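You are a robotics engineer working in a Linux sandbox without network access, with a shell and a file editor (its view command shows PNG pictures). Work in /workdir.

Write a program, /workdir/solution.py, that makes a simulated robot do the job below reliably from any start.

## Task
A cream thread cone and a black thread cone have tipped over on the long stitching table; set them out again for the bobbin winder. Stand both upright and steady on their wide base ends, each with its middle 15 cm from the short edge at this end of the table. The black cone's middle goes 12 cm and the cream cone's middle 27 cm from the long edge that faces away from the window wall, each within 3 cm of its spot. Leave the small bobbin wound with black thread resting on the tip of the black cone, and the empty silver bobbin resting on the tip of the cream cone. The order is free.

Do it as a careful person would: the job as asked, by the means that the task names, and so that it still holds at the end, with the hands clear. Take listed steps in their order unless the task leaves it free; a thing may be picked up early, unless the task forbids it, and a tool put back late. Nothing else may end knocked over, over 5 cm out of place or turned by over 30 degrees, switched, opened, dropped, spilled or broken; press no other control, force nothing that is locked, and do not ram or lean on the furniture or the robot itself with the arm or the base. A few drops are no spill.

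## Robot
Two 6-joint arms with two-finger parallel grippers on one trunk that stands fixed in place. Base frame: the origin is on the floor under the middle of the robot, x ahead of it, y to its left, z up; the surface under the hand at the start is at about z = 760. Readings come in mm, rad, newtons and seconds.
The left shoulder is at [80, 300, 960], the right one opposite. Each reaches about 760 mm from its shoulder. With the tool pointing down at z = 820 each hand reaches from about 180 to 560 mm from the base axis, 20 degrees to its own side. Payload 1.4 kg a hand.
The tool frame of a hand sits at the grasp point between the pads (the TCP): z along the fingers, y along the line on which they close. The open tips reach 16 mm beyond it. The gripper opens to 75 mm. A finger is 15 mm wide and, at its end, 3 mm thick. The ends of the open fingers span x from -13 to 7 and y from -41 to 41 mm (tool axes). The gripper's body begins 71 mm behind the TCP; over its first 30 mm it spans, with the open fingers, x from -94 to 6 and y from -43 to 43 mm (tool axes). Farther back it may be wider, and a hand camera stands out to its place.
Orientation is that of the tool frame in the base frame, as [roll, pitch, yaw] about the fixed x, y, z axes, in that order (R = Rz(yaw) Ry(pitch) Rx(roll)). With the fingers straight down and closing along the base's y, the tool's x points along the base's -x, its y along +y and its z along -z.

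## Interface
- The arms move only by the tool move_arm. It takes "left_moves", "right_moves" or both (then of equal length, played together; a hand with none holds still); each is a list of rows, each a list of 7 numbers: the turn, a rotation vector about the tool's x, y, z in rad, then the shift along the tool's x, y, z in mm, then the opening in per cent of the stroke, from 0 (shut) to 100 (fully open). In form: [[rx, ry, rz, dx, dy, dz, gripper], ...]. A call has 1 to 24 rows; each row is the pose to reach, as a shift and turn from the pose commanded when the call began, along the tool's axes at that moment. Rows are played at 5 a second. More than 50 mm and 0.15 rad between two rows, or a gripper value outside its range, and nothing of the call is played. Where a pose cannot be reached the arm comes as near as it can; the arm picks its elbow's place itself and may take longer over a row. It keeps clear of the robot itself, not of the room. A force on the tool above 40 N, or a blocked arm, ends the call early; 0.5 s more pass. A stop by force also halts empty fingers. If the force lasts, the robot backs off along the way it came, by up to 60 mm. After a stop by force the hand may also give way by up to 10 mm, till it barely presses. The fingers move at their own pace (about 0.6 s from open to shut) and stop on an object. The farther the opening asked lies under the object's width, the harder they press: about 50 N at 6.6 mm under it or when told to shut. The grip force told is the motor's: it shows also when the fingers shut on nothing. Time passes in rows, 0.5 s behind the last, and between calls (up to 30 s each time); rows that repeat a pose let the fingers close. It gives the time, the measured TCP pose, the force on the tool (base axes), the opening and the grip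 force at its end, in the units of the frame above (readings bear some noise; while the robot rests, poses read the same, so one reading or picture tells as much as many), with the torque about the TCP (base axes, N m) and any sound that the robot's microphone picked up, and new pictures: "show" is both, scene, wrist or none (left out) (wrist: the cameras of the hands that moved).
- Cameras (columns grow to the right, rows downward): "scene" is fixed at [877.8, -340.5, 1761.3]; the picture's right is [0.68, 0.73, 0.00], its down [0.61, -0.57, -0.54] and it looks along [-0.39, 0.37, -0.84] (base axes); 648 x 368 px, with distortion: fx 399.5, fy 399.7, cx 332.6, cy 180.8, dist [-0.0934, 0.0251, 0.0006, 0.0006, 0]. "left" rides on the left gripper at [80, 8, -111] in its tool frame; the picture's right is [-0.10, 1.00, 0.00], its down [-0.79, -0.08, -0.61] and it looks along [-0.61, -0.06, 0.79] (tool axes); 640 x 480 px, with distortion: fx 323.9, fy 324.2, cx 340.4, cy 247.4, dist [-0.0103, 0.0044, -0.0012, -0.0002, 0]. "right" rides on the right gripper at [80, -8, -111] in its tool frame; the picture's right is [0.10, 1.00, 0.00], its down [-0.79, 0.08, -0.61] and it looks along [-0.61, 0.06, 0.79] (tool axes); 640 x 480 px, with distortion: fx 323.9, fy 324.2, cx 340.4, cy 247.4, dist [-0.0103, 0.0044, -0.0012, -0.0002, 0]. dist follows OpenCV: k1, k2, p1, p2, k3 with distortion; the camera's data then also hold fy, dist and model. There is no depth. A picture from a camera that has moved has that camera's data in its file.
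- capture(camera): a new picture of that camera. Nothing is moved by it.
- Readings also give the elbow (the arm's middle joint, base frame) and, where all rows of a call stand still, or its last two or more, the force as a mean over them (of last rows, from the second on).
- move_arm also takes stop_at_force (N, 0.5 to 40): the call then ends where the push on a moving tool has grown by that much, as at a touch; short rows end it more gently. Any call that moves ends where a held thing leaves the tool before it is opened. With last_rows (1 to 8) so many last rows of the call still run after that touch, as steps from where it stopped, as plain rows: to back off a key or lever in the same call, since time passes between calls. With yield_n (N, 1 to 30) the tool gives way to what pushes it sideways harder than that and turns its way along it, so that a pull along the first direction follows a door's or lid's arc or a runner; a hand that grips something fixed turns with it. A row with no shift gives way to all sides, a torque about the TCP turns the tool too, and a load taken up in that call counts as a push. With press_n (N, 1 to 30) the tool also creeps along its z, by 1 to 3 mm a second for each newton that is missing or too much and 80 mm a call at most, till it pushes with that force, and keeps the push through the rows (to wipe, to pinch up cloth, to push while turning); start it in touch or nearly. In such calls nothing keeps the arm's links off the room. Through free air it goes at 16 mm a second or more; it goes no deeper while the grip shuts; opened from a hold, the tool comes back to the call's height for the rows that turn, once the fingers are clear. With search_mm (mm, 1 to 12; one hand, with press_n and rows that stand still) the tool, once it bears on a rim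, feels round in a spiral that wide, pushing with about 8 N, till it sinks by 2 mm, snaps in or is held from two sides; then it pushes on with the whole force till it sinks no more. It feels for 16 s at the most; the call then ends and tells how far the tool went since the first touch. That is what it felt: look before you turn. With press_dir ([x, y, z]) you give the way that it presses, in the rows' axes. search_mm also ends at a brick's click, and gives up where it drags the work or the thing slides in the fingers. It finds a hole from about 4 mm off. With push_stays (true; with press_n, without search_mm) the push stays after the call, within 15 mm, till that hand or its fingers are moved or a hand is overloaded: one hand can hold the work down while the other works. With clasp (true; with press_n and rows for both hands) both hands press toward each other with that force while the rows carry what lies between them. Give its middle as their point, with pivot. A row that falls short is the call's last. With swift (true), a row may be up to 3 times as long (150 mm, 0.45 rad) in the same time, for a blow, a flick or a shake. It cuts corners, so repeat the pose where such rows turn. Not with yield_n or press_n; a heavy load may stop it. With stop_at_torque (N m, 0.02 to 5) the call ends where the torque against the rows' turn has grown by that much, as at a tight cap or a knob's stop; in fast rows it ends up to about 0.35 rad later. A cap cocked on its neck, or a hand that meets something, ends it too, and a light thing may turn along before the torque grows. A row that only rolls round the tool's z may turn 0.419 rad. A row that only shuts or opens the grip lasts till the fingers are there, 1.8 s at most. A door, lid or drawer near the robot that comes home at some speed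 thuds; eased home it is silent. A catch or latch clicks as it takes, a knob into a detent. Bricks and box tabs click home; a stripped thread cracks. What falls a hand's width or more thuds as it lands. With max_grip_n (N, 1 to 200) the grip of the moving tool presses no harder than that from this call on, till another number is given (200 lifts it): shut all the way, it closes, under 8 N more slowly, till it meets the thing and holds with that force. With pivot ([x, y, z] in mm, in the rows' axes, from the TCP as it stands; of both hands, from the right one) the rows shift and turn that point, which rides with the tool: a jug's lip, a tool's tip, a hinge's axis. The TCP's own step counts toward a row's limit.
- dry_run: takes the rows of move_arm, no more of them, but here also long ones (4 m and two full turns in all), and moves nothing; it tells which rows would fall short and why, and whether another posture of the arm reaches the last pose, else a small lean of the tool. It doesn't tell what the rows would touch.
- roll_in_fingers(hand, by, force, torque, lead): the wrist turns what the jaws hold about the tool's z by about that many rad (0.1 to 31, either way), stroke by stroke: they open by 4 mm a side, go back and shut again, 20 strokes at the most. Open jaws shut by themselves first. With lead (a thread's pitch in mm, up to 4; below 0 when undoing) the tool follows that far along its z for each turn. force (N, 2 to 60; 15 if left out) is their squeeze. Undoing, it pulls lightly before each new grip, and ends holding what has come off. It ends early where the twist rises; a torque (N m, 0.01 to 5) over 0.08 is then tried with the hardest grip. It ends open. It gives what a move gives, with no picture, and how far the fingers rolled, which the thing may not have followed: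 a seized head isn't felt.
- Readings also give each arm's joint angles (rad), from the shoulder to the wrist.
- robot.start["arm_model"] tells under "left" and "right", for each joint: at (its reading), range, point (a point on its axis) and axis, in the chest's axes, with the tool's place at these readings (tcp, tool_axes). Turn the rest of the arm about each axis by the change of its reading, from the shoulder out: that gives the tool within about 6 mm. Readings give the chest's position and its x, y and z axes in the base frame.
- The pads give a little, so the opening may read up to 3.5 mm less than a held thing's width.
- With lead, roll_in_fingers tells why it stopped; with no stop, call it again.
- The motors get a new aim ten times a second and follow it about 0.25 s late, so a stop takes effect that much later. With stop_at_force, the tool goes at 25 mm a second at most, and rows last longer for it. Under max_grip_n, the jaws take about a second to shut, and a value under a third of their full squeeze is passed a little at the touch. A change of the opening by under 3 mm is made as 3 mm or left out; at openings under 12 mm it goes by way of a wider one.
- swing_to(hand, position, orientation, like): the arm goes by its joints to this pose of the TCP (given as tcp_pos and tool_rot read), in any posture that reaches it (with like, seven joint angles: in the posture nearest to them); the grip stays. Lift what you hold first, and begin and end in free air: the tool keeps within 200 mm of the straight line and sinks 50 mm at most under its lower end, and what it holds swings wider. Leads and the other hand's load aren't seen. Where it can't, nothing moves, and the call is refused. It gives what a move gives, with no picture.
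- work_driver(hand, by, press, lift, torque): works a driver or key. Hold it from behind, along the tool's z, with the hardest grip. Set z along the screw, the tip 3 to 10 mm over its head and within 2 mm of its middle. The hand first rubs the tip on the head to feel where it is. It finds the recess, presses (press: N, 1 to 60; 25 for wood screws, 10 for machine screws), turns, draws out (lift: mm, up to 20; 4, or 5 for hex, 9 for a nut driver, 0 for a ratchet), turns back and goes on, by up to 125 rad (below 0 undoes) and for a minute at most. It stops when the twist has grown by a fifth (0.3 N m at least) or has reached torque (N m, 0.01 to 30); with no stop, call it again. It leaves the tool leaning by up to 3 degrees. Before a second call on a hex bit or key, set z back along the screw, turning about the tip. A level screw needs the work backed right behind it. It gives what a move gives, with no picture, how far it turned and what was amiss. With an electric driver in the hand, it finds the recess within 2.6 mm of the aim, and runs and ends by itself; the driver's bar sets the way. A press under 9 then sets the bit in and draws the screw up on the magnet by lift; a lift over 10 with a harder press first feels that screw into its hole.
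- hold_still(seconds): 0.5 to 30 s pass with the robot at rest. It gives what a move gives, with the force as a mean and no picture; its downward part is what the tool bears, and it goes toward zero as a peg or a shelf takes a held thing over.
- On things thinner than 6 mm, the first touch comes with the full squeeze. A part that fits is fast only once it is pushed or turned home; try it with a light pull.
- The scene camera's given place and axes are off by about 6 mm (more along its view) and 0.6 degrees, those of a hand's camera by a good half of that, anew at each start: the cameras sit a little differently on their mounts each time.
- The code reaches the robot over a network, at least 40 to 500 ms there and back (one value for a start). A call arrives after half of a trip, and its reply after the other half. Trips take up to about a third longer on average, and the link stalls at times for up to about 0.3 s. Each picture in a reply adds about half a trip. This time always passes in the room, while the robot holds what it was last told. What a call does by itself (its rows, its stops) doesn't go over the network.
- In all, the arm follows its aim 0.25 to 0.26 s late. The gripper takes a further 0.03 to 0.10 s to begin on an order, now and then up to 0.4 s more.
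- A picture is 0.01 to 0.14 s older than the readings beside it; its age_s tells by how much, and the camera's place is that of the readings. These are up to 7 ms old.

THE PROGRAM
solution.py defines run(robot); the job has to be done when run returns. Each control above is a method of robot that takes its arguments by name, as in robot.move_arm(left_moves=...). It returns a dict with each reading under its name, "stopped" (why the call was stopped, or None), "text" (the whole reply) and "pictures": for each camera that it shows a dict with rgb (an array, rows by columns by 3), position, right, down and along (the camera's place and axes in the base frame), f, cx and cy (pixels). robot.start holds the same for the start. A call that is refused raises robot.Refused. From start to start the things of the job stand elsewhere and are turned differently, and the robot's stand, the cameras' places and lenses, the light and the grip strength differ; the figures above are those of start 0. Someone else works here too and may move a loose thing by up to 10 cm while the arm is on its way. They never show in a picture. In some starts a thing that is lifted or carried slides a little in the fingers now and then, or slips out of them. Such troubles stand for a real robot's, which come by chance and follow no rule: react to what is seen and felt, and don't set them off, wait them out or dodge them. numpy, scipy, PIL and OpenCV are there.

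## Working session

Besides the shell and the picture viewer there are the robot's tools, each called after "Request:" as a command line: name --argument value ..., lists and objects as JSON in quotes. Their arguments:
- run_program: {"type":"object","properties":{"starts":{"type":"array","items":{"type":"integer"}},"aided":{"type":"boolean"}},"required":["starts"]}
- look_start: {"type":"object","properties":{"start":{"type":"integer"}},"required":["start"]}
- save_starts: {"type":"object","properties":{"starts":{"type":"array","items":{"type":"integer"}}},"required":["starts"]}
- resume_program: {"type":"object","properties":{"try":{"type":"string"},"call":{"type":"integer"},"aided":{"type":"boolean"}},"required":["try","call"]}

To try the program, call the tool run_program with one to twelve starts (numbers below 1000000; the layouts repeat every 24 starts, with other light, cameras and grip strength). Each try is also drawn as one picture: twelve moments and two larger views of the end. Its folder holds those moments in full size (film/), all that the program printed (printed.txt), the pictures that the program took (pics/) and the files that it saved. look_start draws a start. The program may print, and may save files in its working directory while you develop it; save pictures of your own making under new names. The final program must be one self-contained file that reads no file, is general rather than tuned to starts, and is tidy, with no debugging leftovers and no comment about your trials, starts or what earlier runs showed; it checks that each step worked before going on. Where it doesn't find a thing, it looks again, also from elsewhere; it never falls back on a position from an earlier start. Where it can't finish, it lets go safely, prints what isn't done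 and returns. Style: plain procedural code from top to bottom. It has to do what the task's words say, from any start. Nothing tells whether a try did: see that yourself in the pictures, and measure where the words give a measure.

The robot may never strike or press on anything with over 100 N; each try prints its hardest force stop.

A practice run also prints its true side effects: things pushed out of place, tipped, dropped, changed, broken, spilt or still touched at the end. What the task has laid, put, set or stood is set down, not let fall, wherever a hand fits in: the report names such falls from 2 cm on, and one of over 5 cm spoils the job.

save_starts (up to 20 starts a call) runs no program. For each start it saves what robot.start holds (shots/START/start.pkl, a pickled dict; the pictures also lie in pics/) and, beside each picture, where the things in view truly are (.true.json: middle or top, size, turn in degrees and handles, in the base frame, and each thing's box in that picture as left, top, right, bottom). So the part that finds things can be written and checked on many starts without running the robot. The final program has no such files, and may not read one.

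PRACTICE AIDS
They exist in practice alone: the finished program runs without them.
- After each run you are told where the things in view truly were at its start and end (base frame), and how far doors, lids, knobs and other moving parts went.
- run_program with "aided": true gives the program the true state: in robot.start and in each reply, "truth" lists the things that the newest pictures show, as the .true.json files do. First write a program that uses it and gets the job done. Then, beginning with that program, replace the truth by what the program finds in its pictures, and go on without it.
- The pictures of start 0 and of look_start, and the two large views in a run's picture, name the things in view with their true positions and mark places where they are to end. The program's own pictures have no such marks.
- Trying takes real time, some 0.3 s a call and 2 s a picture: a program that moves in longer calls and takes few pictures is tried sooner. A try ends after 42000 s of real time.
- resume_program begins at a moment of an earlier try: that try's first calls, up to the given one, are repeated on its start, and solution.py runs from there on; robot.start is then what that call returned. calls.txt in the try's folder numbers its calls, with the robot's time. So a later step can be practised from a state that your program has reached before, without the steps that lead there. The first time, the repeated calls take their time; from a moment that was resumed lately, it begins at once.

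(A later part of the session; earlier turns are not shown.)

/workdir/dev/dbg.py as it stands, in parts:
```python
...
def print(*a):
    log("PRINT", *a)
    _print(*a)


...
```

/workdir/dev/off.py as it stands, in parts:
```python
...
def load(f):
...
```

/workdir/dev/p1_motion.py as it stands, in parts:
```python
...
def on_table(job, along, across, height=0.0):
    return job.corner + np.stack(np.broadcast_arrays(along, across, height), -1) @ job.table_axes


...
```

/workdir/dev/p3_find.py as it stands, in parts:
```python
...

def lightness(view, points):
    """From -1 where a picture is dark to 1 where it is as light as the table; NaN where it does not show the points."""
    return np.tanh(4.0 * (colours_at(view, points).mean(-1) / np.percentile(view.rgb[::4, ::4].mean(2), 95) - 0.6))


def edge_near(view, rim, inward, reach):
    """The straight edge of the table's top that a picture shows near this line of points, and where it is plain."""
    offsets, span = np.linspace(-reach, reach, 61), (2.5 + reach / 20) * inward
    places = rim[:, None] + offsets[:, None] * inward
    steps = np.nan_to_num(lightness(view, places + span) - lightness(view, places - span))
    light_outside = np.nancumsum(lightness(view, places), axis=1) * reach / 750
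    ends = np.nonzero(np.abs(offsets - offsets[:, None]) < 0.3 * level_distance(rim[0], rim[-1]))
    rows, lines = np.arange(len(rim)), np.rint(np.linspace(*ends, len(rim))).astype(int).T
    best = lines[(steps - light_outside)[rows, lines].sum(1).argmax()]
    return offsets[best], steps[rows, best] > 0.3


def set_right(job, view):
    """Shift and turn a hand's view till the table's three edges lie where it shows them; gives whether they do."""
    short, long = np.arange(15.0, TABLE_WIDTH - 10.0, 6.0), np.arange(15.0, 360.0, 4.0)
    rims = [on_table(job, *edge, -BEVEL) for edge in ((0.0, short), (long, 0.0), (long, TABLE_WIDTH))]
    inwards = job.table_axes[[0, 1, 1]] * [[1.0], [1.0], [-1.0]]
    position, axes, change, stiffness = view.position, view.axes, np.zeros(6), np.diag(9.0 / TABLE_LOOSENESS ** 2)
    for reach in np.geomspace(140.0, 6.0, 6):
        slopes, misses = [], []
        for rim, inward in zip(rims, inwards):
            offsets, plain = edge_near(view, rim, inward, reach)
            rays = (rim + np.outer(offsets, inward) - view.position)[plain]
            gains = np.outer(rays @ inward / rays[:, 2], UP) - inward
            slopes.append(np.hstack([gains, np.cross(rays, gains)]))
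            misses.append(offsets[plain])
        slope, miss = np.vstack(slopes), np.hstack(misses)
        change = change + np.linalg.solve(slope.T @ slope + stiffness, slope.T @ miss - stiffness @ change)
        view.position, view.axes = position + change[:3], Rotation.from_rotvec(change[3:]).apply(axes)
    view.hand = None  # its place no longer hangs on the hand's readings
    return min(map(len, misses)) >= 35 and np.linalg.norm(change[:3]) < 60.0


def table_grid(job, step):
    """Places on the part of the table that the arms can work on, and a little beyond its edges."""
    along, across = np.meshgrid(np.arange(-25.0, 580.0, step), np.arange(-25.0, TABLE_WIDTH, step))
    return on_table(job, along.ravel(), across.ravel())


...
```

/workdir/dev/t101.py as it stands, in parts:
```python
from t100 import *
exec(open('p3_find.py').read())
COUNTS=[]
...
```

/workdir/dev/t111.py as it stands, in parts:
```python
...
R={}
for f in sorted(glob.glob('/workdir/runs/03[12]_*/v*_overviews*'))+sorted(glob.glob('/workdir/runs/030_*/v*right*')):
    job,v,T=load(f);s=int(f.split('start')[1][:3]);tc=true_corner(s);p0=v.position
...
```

View /workdir/pics/m.png

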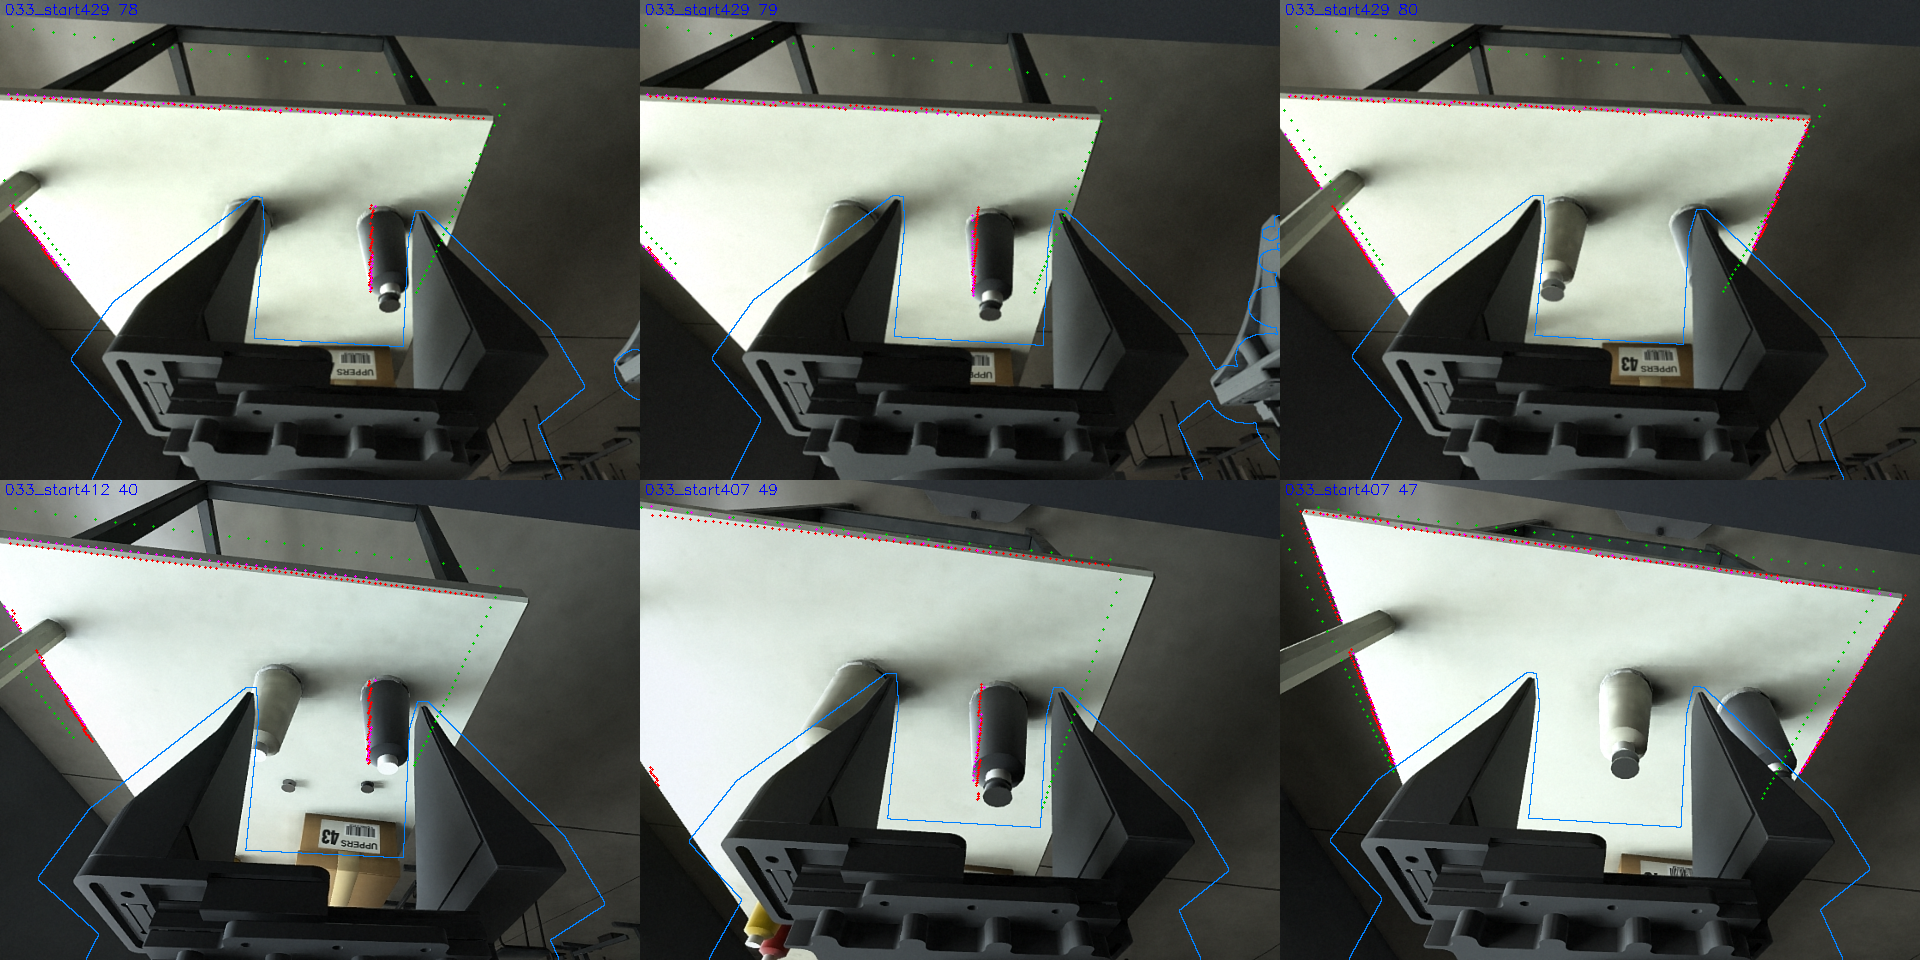

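```bash
cd /workdir/dev; export OMP_NUM_THREADS=1 OPENBLAS_NUM_THREADS=1
cat > t107.py <<'EOF'
from off import *
import copy,off
src=open('p3_find.py').read();src=src[src.index('def lightness'):src.index('def table_grid')]
V={'old':src,
 'clip':src.replace("np.nancumsum(lightness(view, places), axis=1)","np.nancumsum(np.maximum(lightness(view, places), 0.0), axis=1)"),
 'clip_half':src.replace("np.nancumsum(lightness(view, places), axis=1) * reach / 750","np.nancumsum(np.maximum(lightness(view, places), 0.0), axis=1) * reach / 1500"),
 'clip_100':src.replace("np.nancumsum(lightness(view, places), axis=1)","np.nancumsum(np.maximum(lightness(view, places), 0.0), axis=1)").replace('140.0, 6.0','110.0, 6.0')}
F={}
for k in sys.argv[1:]: d=dict(vars(off));exec(V[k],d);F[k]=d['set_right']
res={k:np.zeros((2,3),int) for k in F};bad0={k:[] for k in F}
for f in sorted(glob.glob('/workdir/runs/03[123]_*/v*_overviews*'))+sorted(glob.glob('/workdir/runs/030_*/v*right*')):
    if '032_start407' in f: continue
    job,v0,T=load(f);p=on_table(job,150,200,60.)
    for k,sr in F.items():
        rng=np.random.default_rng(int(f.split('/v')[-1][:3]))
        v=copy.copy(v0);ok=sr(job,v);res[k][0,0 if ok else 1]+=1
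        if not ok: bad0[k].append(f[14:31]);continue
        w=copy.copy(v);w.position=v.position+rng.normal(size=3)*[15,15,6];w.axes=Rotation.from_rotvec(rng.normal(size=3)*np.radians(4)).apply(v.axes)
        ok=sr(job,w)
        ray=w.axes.T@(v.axes@(p-v.position));q=w.position+ray*(p[2]-w.position[2])/ray[2]
        res[k][1,2 if ok and np.linalg.norm(q-p)>7 else 0 if ok else 1]+=1
for k in F: print(k,res[k].tolist(),bad0[k])
EOF
(python3 t107.py old clip > o1.txt &  python3 t107.py clip_half clip_100 > o2.txt; wait); cat o1.txt o2.txt
```

```text
old [[221, 17, 0], [211, 9, 1]] ['032_start317/v067', '033_start407/v049', '033_start412/v040', '033_start412/v069', '033_start412/v072', '033_start429/v048', '033_start429/v049', '033_start429/v078', '033_start429/v079', '033_start429/v082', '033_start429/v083', '033_start431/v012', '033_start431/v013', '033_start431/v088', '033_start431/v089', '033_start431/v091', '033_start431/v092']
clip [[228, 10, 0], [222, 0, 6]] ['032_start317/v067', '033_start407/v049', '033_start429/v049', '033_start429/v083', '033_start431/v012', '033_start431/v013', '033_start431/v088', '033_start431/v089', '033_start431/v091', '033_start431/v092']
clip_half [[228, 10, 0], [219, 0, 9]] ['032_start317/v067', '033_start407/v049', '033_start429/v049', '033_start429/v083', '033_start431/v012', '033_start431/v013', '033_start431/v088', '033_start431/v089', '033_start431/v091', '033_start431/v092']
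clip_100 [[228, 10, 0], [223, 1, 4]] ['032_start317/v067', '033_start407/v049', '033_start429/v049', '033_start429/v083', '033_start431/v012', '033_start431/v013', '033_start431/v088', '033_start431/v089', '033_start431/v091', '033_start431/v092']
```

```bash
cd /workdir/dev; wc -l p*.py dbg.py; cat p0_head.py p1_motion.py
```

```text
   74 p0_head.py
  380 p1_motion.py
  318 p2_vision.py
  378 p3_find.py
  498 p4_job.py
  124 dbg.py
 1772 total
"""Stand two tipped thread cones on their spots and rest a bobbin on the tip of each.

Lengths are in mm and angles in rad, in the robot's base frame unless said otherwise.
"""
from itertools import islice, product
from types import SimpleNamespace

import cv2
import numpy as np
from scipy import ndimage
from scipy.spatial.distance import cdist
from scipy.spatial.transform import Rotation

UP = np.array([0.0, 0.0, 1.0])
TABLE_Z = 760.0
TABLE_WIDTH = 600.0
BEVEL = 5.0  # of the table's edges
TOP_INSET = 3.0  # to the scene camera, the light part of the top ends this far inside the edges

# Places on the table: distance from the short edge, distance from the long edge away from the window.
SPOTS = {"black": (150.0, 120.0), "cream": (150.0, 270.0)}
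RAIL_POST = (100.0, 557.0)
RAIL_HEIGHT = 450.0
CONE_OF = {"wound": "black", "empty": "cream"}
TITLES = {"black": "black cone", "cream": "cream cone", "wound": "wound bobbin", "empty": "empty bobbin"}

# Outlines of the round things: (height above the middle, radius), from the foot to the top.
CONE = np.array([(-62.5, 32.7), (-57.5, 32.2), (45.5, 22.2), (51.5, 10.8), (62.5, 10.8)])
SOME_BOBBIN = np.array([(-5.75, 12.1), (5.75, 12.1)])
BOBBINS = {
    "wound": np.array([(-5.5, 11.5), (-4.5, 11.5), (-4.5, 10.3), (4.5, 10.3), (4.5, 11.5), (5.5, 11.5)]),
    "empty": np.array([(-6.0, 12.9), (-4.8, 12.9), (-4.8, 4.0), (4.8, 4.0), (4.8, 12.9), (6.0, 12.9)]),
}
LYING_TILT = np.radians(96.0)
LYING_HEIGHT = 27.0
BOBBIN_IN_TOOL = np.array([1.0, 0.0, 11.0])
BETWEEN_BOBBINS = 23.9  # held, the wound bobbin reads narrower than this and the empty one wider

# The least share of an outline that has to lie on a picture's edges: for a find, where a thing is expected,
# for a bobbin on a tip, and for a held cone in the scene camera's picture.
FIRST_MATCH = 0.44
CONE_MATCH = 0.36
BOBBIN_MATCH = 0.28
TIP_MATCH = 0.47
HELD_MATCH = 0.3
SIDE_LOOSENESS = np.array([15.0, 15.0, 10.0, 0.08, 0.08, 0.2])
TABLE_LOOSENESS = np.array([25.0, 25.0, 12.0, 0.1, 0.1, 0.1])
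MOST_SHIFT = 45.0  # a hand's readings and the table's noted place do not disagree by more

LOOKING_SIDES = (0.2, 0.8, -0.5)  # headings; the window's glare is least in the first
GLARE_HEADING = -0.55  # turned further to the window, a camera sees a bobbin's top as white as the table
WIDE_LOOKS = (110.0, 280.0, 420.0)  # distances from the short edge
OVERVIEWS = {"black": (175.0, 130.0, 225.0), "cream": (270.0, 225.0, 320.0)}  # distances from the long edge
AMPLE_ROOM = 5.0
MOST_ATTEMPTS = 8

SIDE = {"left": 1.0, "right": -1.0}
OTHER_HAND = {"left": "right", "right": "left"}
STROKE = 75.0
CAMERA_IN_TOOL = np.array([80.0, 0.0, -111.0])
JOINT_LOW = np.array([-1.6, -0.9, 0.42, -1.48, -1.3, -1.98])
JOINT_HIGH = np.array([1.6, 2.0, 2.85, 1.48, 1.3, 1.98])
LOOSE_ELBOW = 0.8  # stretched beyond this, the arm sways
ELBOW_BERTH = 34.0  # the elbow is wider than the links; the rail gets this much more room from them
SEEMING_TILT = 0.14  # a level thing may seem tilted by so much, since the hand is not turned quite as it reads
JOINT_FRICTION = np.array([0.004, 0.011, 0.009, 0.005, 0.007, 0.005])

# A round thing has a shape, a centre and an axis; one that was fitted to a picture also has a score and a merit.
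Thing = SimpleNamespace


class Setback(Exception):
    """A step did not work; the robot has to look again before it goes on."""


# ---------------------------------------------------------------- geometry of the arms

def unit(v):
    return v / np.maximum(np.linalg.norm(v, axis=-1, keepdims=True), 1e-9)


def level_distance(a, b):
    return np.linalg.norm((a - b)[..., :2], axis=-1)


def turn(axis, angle):
    """The rotation about the x, y or z axis."""
    i, j = {"x": (1, 2), "y": (2, 0), "z": (0, 1)}[axis]
    matrix = np.eye(3)
    matrix[i, i] = matrix[j, j] = np.cos(angle)
    matrix[j, i] = np.sin(angle)
    matrix[i, j] = -matrix[j, i]
    return matrix


def tool_axes(heading, lean):
    """Fingers down, their tips leaning towards the heading; the jaws close along a level line."""
    return turn("z", heading) @ turn("y", np.pi - lean)


def heading_of(axes):
    return np.arctan2(-axes[0, 1], axes[1, 1])


def lean_of(axes):
    return np.arccos(np.clip(-axes[2, 2], -1.0, 1.0))


def arm_foot(hand):
    return np.array([60.0, 300.0 * SIDE[hand], 960.0])


def bearing(hand, place):
    return np.arctan2(place[1] - arm_foot(hand)[1], place[0] - arm_foot(hand)[0])


def arm_points(hand, q):
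    """Shoulder, elbow, end of the forearm, wrist motor and TCP, and the tool's axes, at these joint angles."""
    swing = turn("z", q[0])
    pitch = swing @ turn("y", q[1] + q[2] + q[3])
    axes = pitch @ turn("x", q[4]) @ turn("z", q[5])
    shoulder = arm_foot(hand) + swing @ [20.0, 0.0, 0.0]
    elbow = shoulder + swing @ turn("y", q[1]) @ [0.0, 0.0, 264.0]
    forearm = elbow + swing @ turn("y", q[1] + q[2]) @ [-60.0, 0.0, 245.0]
    wrist = forearm + pitch @ [0.0, 0.0, 74.0]
    return shoulder, elbow, forearm, wrist + pitch @ [-55.0, 0.0, 0.0], wrist + axes @ [44.0, 0.0, 166.3], axes


def pose_at(hand, q):
    return arm_points(hand, q)[-2:]


def joints_for(hand, place, axes):
    """Joint angles for a pose of the tool; a pose that is too far gives the stretched arm."""
    wrist = place - axes @ [44.0, 0.0, 166.3] - arm_foot(hand)
    swing = np.arctan2(wrist[1], wrist[0])
    rest = turn("z", -swing) @ axes
    pitch = np.arctan2(rest[0, 2], rest[2, 2]) % (2 * np.pi)
    out = np.hypot(wrist[0], wrist[1]) - 20.0 - 74.0 * np.sin(pitch)
    up = wrist[2] - 74.0 * np.cos(pitch)
    upper, fore = 264.0, np.hypot(60.0, 245.0)
    bend = np.arccos(np.clip((out ** 2 + up ** 2 - upper ** 2 - fore ** 2) / (2 * upper * fore), -1, 1))
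    shoulder = np.arctan2(out, up) - np.arctan2(fore * np.sin(bend), upper + fore * np.cos(bend))
    elbow = bend + np.arctan2(60.0, 245.0)
    return np.array([swing, shoulder, elbow, pitch - shoulder - elbow,
                     -np.arcsin(np.clip(rest[1, 2], -1, 1)), np.arctan2(rest[1, 0], rest[1, 1])])


def in_range(q, spare=0.0):
    return bool(np.all(q >= JOINT_LOW + spare) and np.all(q <= JOINT_HIGH - spare))


def drawn_in(hand, place, axes, elbow):
    """This place, or one a little nearer to the arm's foot where the elbow would be stretched beyond this angle."""
    inward = unit((arm_foot(hand) - place + axes @ [44.0, 0.0, 166.3]) * [1, 1, 0])
    for shift in np.arange(15.0):
        if joints_for(hand, place + shift * inward, axes)[2] >= elbow:
            break
    return place + shift * inward


# ---------------------------------------------------------------- clearance; every body is a set of balls (x, y, z, r)

FINGER_BALLS = np.array([(4, 1.5, 13, 3), (-6, 1.5, 13, 3), (1, 3, -4, 6), (-14, 3, -4, 6), (-4, 8, -27, 11),
                         (-28, 8, -29, 11), (-9, 14, -54, 16), (-44, 14, -58, 16), (-78, 14, -64, 16)])
HAND_BALLS = np.array([(-20, 22, -86, 27), (-20, -22, -86, 27), (-68, 22, -86, 27), (-68, -22, -86, 27),
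                       (-44, 0, -125, 34), (-44, 0, -166, 36), (10, 0, -111, 12), (45, 0, -111, 14),
                       (84, 0, -114, 23)])
CROSSBAR_BALLS = np.array([(122, y, 830, 55) for y in range(-420, 421, 35)])


def balls(centres, radius):
    centres = np.atleast_2d(centres)
    return np.column_stack([centres, np.broadcast_to(radius, len(centres))])


def thing_balls(thing):
    if thing.shape is CONE:
        return balls(thing.centre + np.outer([-50, -25, 5, 32, 53], thing.axis), [34, 30, 27, 24, 13])
    return balls(thing.centre - 6.0 * thing.axis, 14.0)


def hand_balls(place, axes, opening):
    finger = FINGER_BALLS + [0, opening / 2, 0, 0]
    parts = np.vstack([finger, finger * [1, -1, 1, 1], HAND_BALLS])
    return balls(place + parts[:, :3] @ axes.T, parts[:, 3])


def arm_balls(hand, q, opening):
    shoulder, elbow, forearm, motor, place, axes = arm_points(hand, q)
    links = np.vstack([np.linspace(shoulder, elbow, 6), np.linspace(elbow, forearm, 8)[1:], motor])
    return np.vstack([hand_balls(place, axes, opening), balls(links, 42.0)])


def gap(some, others):
    if len(others) == 0:
        return np.inf
    return (cdist(some[:, :3], others[:, :3]) - some[:, 3:] - others[:, 3]).min()


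def placed(thing, place, axes):
    """A thing given in the tool's frame, as it lies in the base frame."""
    return Thing(shape=thing.shape, centre=place + axes @ thing.centre, axis=axes @ thing.axis)


def in_tool(thing, place, axes):
    return placed(thing, -axes.T @ place, axes.T)


def lowest(thing):
    slope = np.hypot(thing.axis[0], thing.axis[1])
    return thing.centre[2] + np.min(thing.shape[:, 0] * thing.axis[2] - thing.shape[:, 1] * slope)


def on_table(job, along, across, height=0.0):
    return job.corner + np.stack(np.broadcast_arrays(along, across, height), -1) @ job.table_axes


def table_margin(job, places):
    """How far inside the table's edges these places lie."""
    along, across, _ = np.moveaxis((places - job.corner) @ job.table_axes.T, -1, 0)
    return np.minimum(along, np.minimum(across, TABLE_WIDTH - across))


def spot(job, name):
    """Where the middle of this cone is to stand, as the hands read it."""
    return on_table(job, *SPOTS[name], CONE[-1, 0]) + job.spot_shift


def stands(thing):
    return thing.axis[2] > 0.9


def seat_on(cone):
    """Where the middle of a bobbin is when it rests on this cone's tip."""
    return cone.centre + (CONE[-1, 0] + 5.8) * cone.axis


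def is_crowned(job, name):
    """Whether this is a cone that bears its bobbin, which then has no note of its own."""
    return name in map(CONE_OF.get, job.done)


def obstacles(job, hand, but=()):
    """All that this arm has to keep off: the trunk, the other arm at its rest, the clutter and the job's things."""
    other = OTHER_HAND[hand]
    things = {name: thing for name, thing in job.things.items() if name not in but}
    return np.vstack([CROSSBAR_BALLS, arm_balls(other, joints_for(other, *rest_pose(job, other)), STROKE),
                      *job.clutter.values(), *map(thing_balls, things.values()),
                      *(balls(seat_on(things[name]), 14.0) for name in things if is_crowned(job, name))])


def clearance(job, hand, q, opening, around, load=None):
    """The least distance of the arm and its load from the table, the rail, its own upper arm and the balls around."""
    body = arm_balls(hand, q, opening)
    fingers = 2 * len(FINGER_BALLS)
    gripper, links = np.split(body, [fingers + len(HAND_BALLS)])
    if load is not None:
        gripper = np.vstack([gripper, thing_balls(placed(load, *pose_at(hand, q)))])
    return min(np.min(body[fingers:, 2] - body[fingers:, 3]) - TABLE_Z, gap(np.vstack([gripper, links]), around),
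               gap(gripper, job.rail), 1.8 * (gap(links, job.rail) - ELBOW_BERTH), gap(gripper, links[:6]) - 15.0)


def room_at(job, hand, places, axes, opening, around, load=None):
    """The least clearance with the tool at these places; -inf where the arm does not reach."""
    postures = [joints_for(hand, place, axes) for place in places]
    if not all(in_range(q, 0.04) for q in postures):
        return -np.inf
    return min(clearance(job, hand, q, opening, around, load) for q in postures)


def effort(job, hand, place, axes):
    """A cost for going to a pose from the present one, and for stretching the arm."""
    q = joints_for(hand, place, axes)
    return 0.3 * np.abs(q - joints_for(hand, *job.aim[hand])).max() + 5.0 * max(LOOSE_ELBOW - q[2], 0.0)


# ---------------------------------------------------------------- moving

def read_pose(job, hand):
    return (np.array(job.reply[hand + "_tcp_pos"]),
            Rotation.from_euler("xyz", job.reply[hand + "_tool_rot"]).as_matrix())


def take_new_aim(job, hand):
    """After a call that ended early the commanded pose is unknown: command the present one afresh."""
    place, axes = read_pose(job, hand)
    job.aim[hand] = (place, axes)
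    try:
        job.reply = job.robot.swing_to(hand=hand, position=place.tolist(), orientation=job.reply[hand + "_tool_rot"],
                                       like=job.reply[hand + "_joint angles"])
    except job.robot.Refused:
        job.reply = job.robot.hold_still(seconds=0.5)


def eased(rows):
    """These rows and three more, so that the soft arm starts and stops gently."""
    count = len(rows) + 3
    speeds = np.minimum(np.minimum(np.arange(count), np.arange(count)[::-1]) + 1, 4)
    at = np.cumsum(speeds) / speeds.sum() * len(rows)
    return np.column_stack([np.interp(at, np.arange(len(rows) + 1), np.r_[0.0, column]) for column in rows.T])


def follow(job, hand, poses, pace=30.0, **options):
    """Move the tool through these poses, by at most pace mm a row."""
    steps = [job.aim[hand]]
    for place, axes in poses:
        start, start_axes = steps[-1]
        spin = Rotation.from_matrix(start_axes.T @ axes).as_rotvec()
        count = int(max(np.linalg.norm(place - start) / pace, np.linalg.norm(spin) / 0.13)) + 1
        steps += [(start + (place - start) * share, start_axes @ Rotation.from_rotvec(spin * share).as_matrix())
                  for share in np.arange(1, count + 1) / count]
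    for numbers in np.array_split(np.arange(1, len(steps)), (len(steps) + 19) // 21):
        (start, start_axes), part = job.aim[hand], [steps[number] for number in numbers]
        rows = np.array([np.r_[Rotation.from_matrix(start_axes.T @ axes).as_rotvec(), start_axes.T @ (place - start)]
                         for place, axes in part])
        rows = [[*row, 100.0 * job.opening[hand] / STROKE] for row in (eased(rows) if len(rows) > 2 else rows).tolist()]
        job.reply = job.robot.move_arm(**{hand + "_moves": rows}, **options)
        job.aim[hand] = part[-1]
        if job.reply["stopped"] or "out of reach" in job.reply["text"]:
            reason = job.reply["stopped"] or "out of reach"
            take_new_aim(job, hand)
            raise Setback(f"the {hand} arm stopped: {reason}")
        if "leant on" in job.reply["text"]:
            job.rail = job.rail + [0, 0, 0, 2.0]
            raise Setback(f"the {hand} arm touches something")


def against_friction(hand, q_from, q_to, lead=JOINT_FRICTION):
    """The command that brings the sticky joints from one posture right up to another."""
    return pose_at(hand, q_to + lead * np.clip((q_to - q_from) / 0.003, -1, 1))


def glide(job, hand, place, axes, pace=12.0, within=None):
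    """A straight move; with `within` it is corrected till the reading is that near."""
    place = drawn_in(hand, place, axes, JOINT_LOW[2] + 0.05)
    goal = joints_for(hand, place, axes)
    if not in_range(goal, -0.035):
        raise Setback(f"the {hand} arm does not reach")
    q = joints_for(hand, *read_pose(job, hand))
    follow(job, hand, [against_friction(hand, q, goal)], pace)
    for _ in range(4):
        if within is None or np.linalg.norm(read_pose(job, hand)[0] - place) < within:
            break
        q = joints_for(hand, *read_pose(job, hand))
        strain = (joints_for(hand, *job.aim[hand]) - q) * np.sign(goal - q)
        lead = np.clip(strain, 0.4 * JOINT_FRICTION, 2.0 * JOINT_FRICTION)
        follow(job, hand, [against_friction(hand, q, goal, lead)], pace)


def height_over_table(job, hand, q, opening):
    place, axes = pose_at(hand, q)
    body = hand_balls(place, axes, opening)
    low = np.min(body[:, 2] - body[:, 3])
    if job.load[hand] is not None:
        low = min(low, lowest(placed(job.load[hand], place, axes)))
    return low - TABLE_Z


def route(job, hand, place, axes, opening):
    """Postures up to this pose that keep clear, no higher over the table than is needed; else None."""
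    def room(q):
        return clearance(job, hand, q, opening, around, job.load[hand])

    def at_height(q, height):
        for _ in range(3):
            radius = np.linalg.norm((pose_at(hand, q)[0] - arm_foot(hand))[:2])
            q = q - np.array([0, 1, 0, 0, 0, 0]) * (height - height_over_table(job, hand, q, opening)) / radius
        return q

    def between(a, b):
        length = np.linalg.norm(pose_at(hand, a)[0] - pose_at(hand, b)[0])
        return list(np.linspace(a, b, int(max(length / 24.0, np.abs(a - b).max() / 0.11)) + 2)[1:])

    start = np.clip(joints_for(hand, *job.aim[hand]), JOINT_LOW - 0.04, JOINT_HIGH + 0.04)
    goal, around = joints_for(hand, place, axes), obstacles(job, hand)
    wanted = min(22.0, room(start) - 2.0, room(goal) - 2.0)
    ends = [height_over_table(job, hand, q, opening) for q in (start, goal)]
    folded = np.clip((start + goal) / 2 + [0, -0.4, 0.4, 0, 0, 0], JOINT_LOW, JOINT_HIGH)
    rolled_first, rolled_last = np.r_[start[:5], goal[5]], np.r_[goal[:5], start[5]]
    inward, tried = np.array([-0.5 * SIDE[hand], 0, 0, 0, 0, 0]), []
    for via in ((start + goal) / 2, folded, rolled_first, rolled_last, goal + inward, start + inward):
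        line = [start] + between(start, via) + between(via, goal)
        for level in (0.0, 45.0, 85.0, 120.0, 160.0, 200.0):
            heights = np.maximum(np.linspace(*ends, len(line)), level)
            middle = [at_height(q, height) for q, height in zip(line, heights)]
            path = between(start, middle[0])[:-1] + middle + between(middle[-1], goal)
            least = min(room(q) if in_range(q, -0.05) else -np.inf for q in path)
            if least >= wanted:
                return path
            tried.append((least, path))
    least, path = max(tried, key=lambda entry: entry[0])
    return path if least > min(wanted, 6.0) - 2.0 else None


def go_along(job, hand, path):
    last = against_friction(hand, path[max(len(path) - 4, 0)], path[-1])
    follow(job, hand, [pose_at(hand, q) for q in path[:-1]] + [last], pace=40.0)


def set_fingers(job, hand, opening, **options):
    job.opening[hand] = opening
    follow(job, hand, [job.aim[hand]] * 2, **options)


def relax(job, hand):
    """Command the pose that the tool has, so that it neither presses nor springs when it lets go."""
    follow(job, hand, [read_pose(job, hand)])


def touch_down(job, hand, place, axes):
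    """Lower the tool to a pose and on in small steps, till the soft arm stays behind because it touches."""
    height = np.inf
    for depth in (3.0, 9.0, 15.0, 21.0, 27.0):
        glide(job, hand, place - depth * UP, axes, pace=7.0)
        before, height = height, read_pose(job, hand)[0][2]
        if height > max(before - 2.0, place[2] - depth + 5.0):
            return
    raise Setback("nothing was there to bear on")


def rise(job, hand, height):
    """Go up, as far towards this height as the arm reaches."""
    place, axes = read_pose(job, hand)
    elbow = min(joints_for(hand, place, axes)[2], LOOSE_ELBOW)
    for step in np.arange(height, 0.0, -5.0):
        above = drawn_in(hand, place + step * UP, axes, elbow)
        if in_range(joints_for(hand, above, axes), -0.03):
            break
    glide(job, hand, above, axes)


def rest_pose(job, hand):
    """Drawn back out of the scene camera's view of the table."""
    return job.rest[hand], tool_axes(bearing(hand, job.rest[hand]), 0.0)


def park(job, hand, shift=np.zeros(3)):
    place, axes = rest_pose(job, hand)
    if np.linalg.norm(job.aim[hand][0] - place - shift) > 20.0:
        path = route(job, hand, place + shift, axes, job.opening[hand])
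        if path is None:
            raise Setback(f"there is no clear way back for the {hand} arm")
        go_along(job, hand, path)


def park_both(job):
    for hand in SIDE:
        park(job, hand)


def make_way(job, hand):
    """One arm works at a time."""
    park(job, OTHER_HAND[hand])
```

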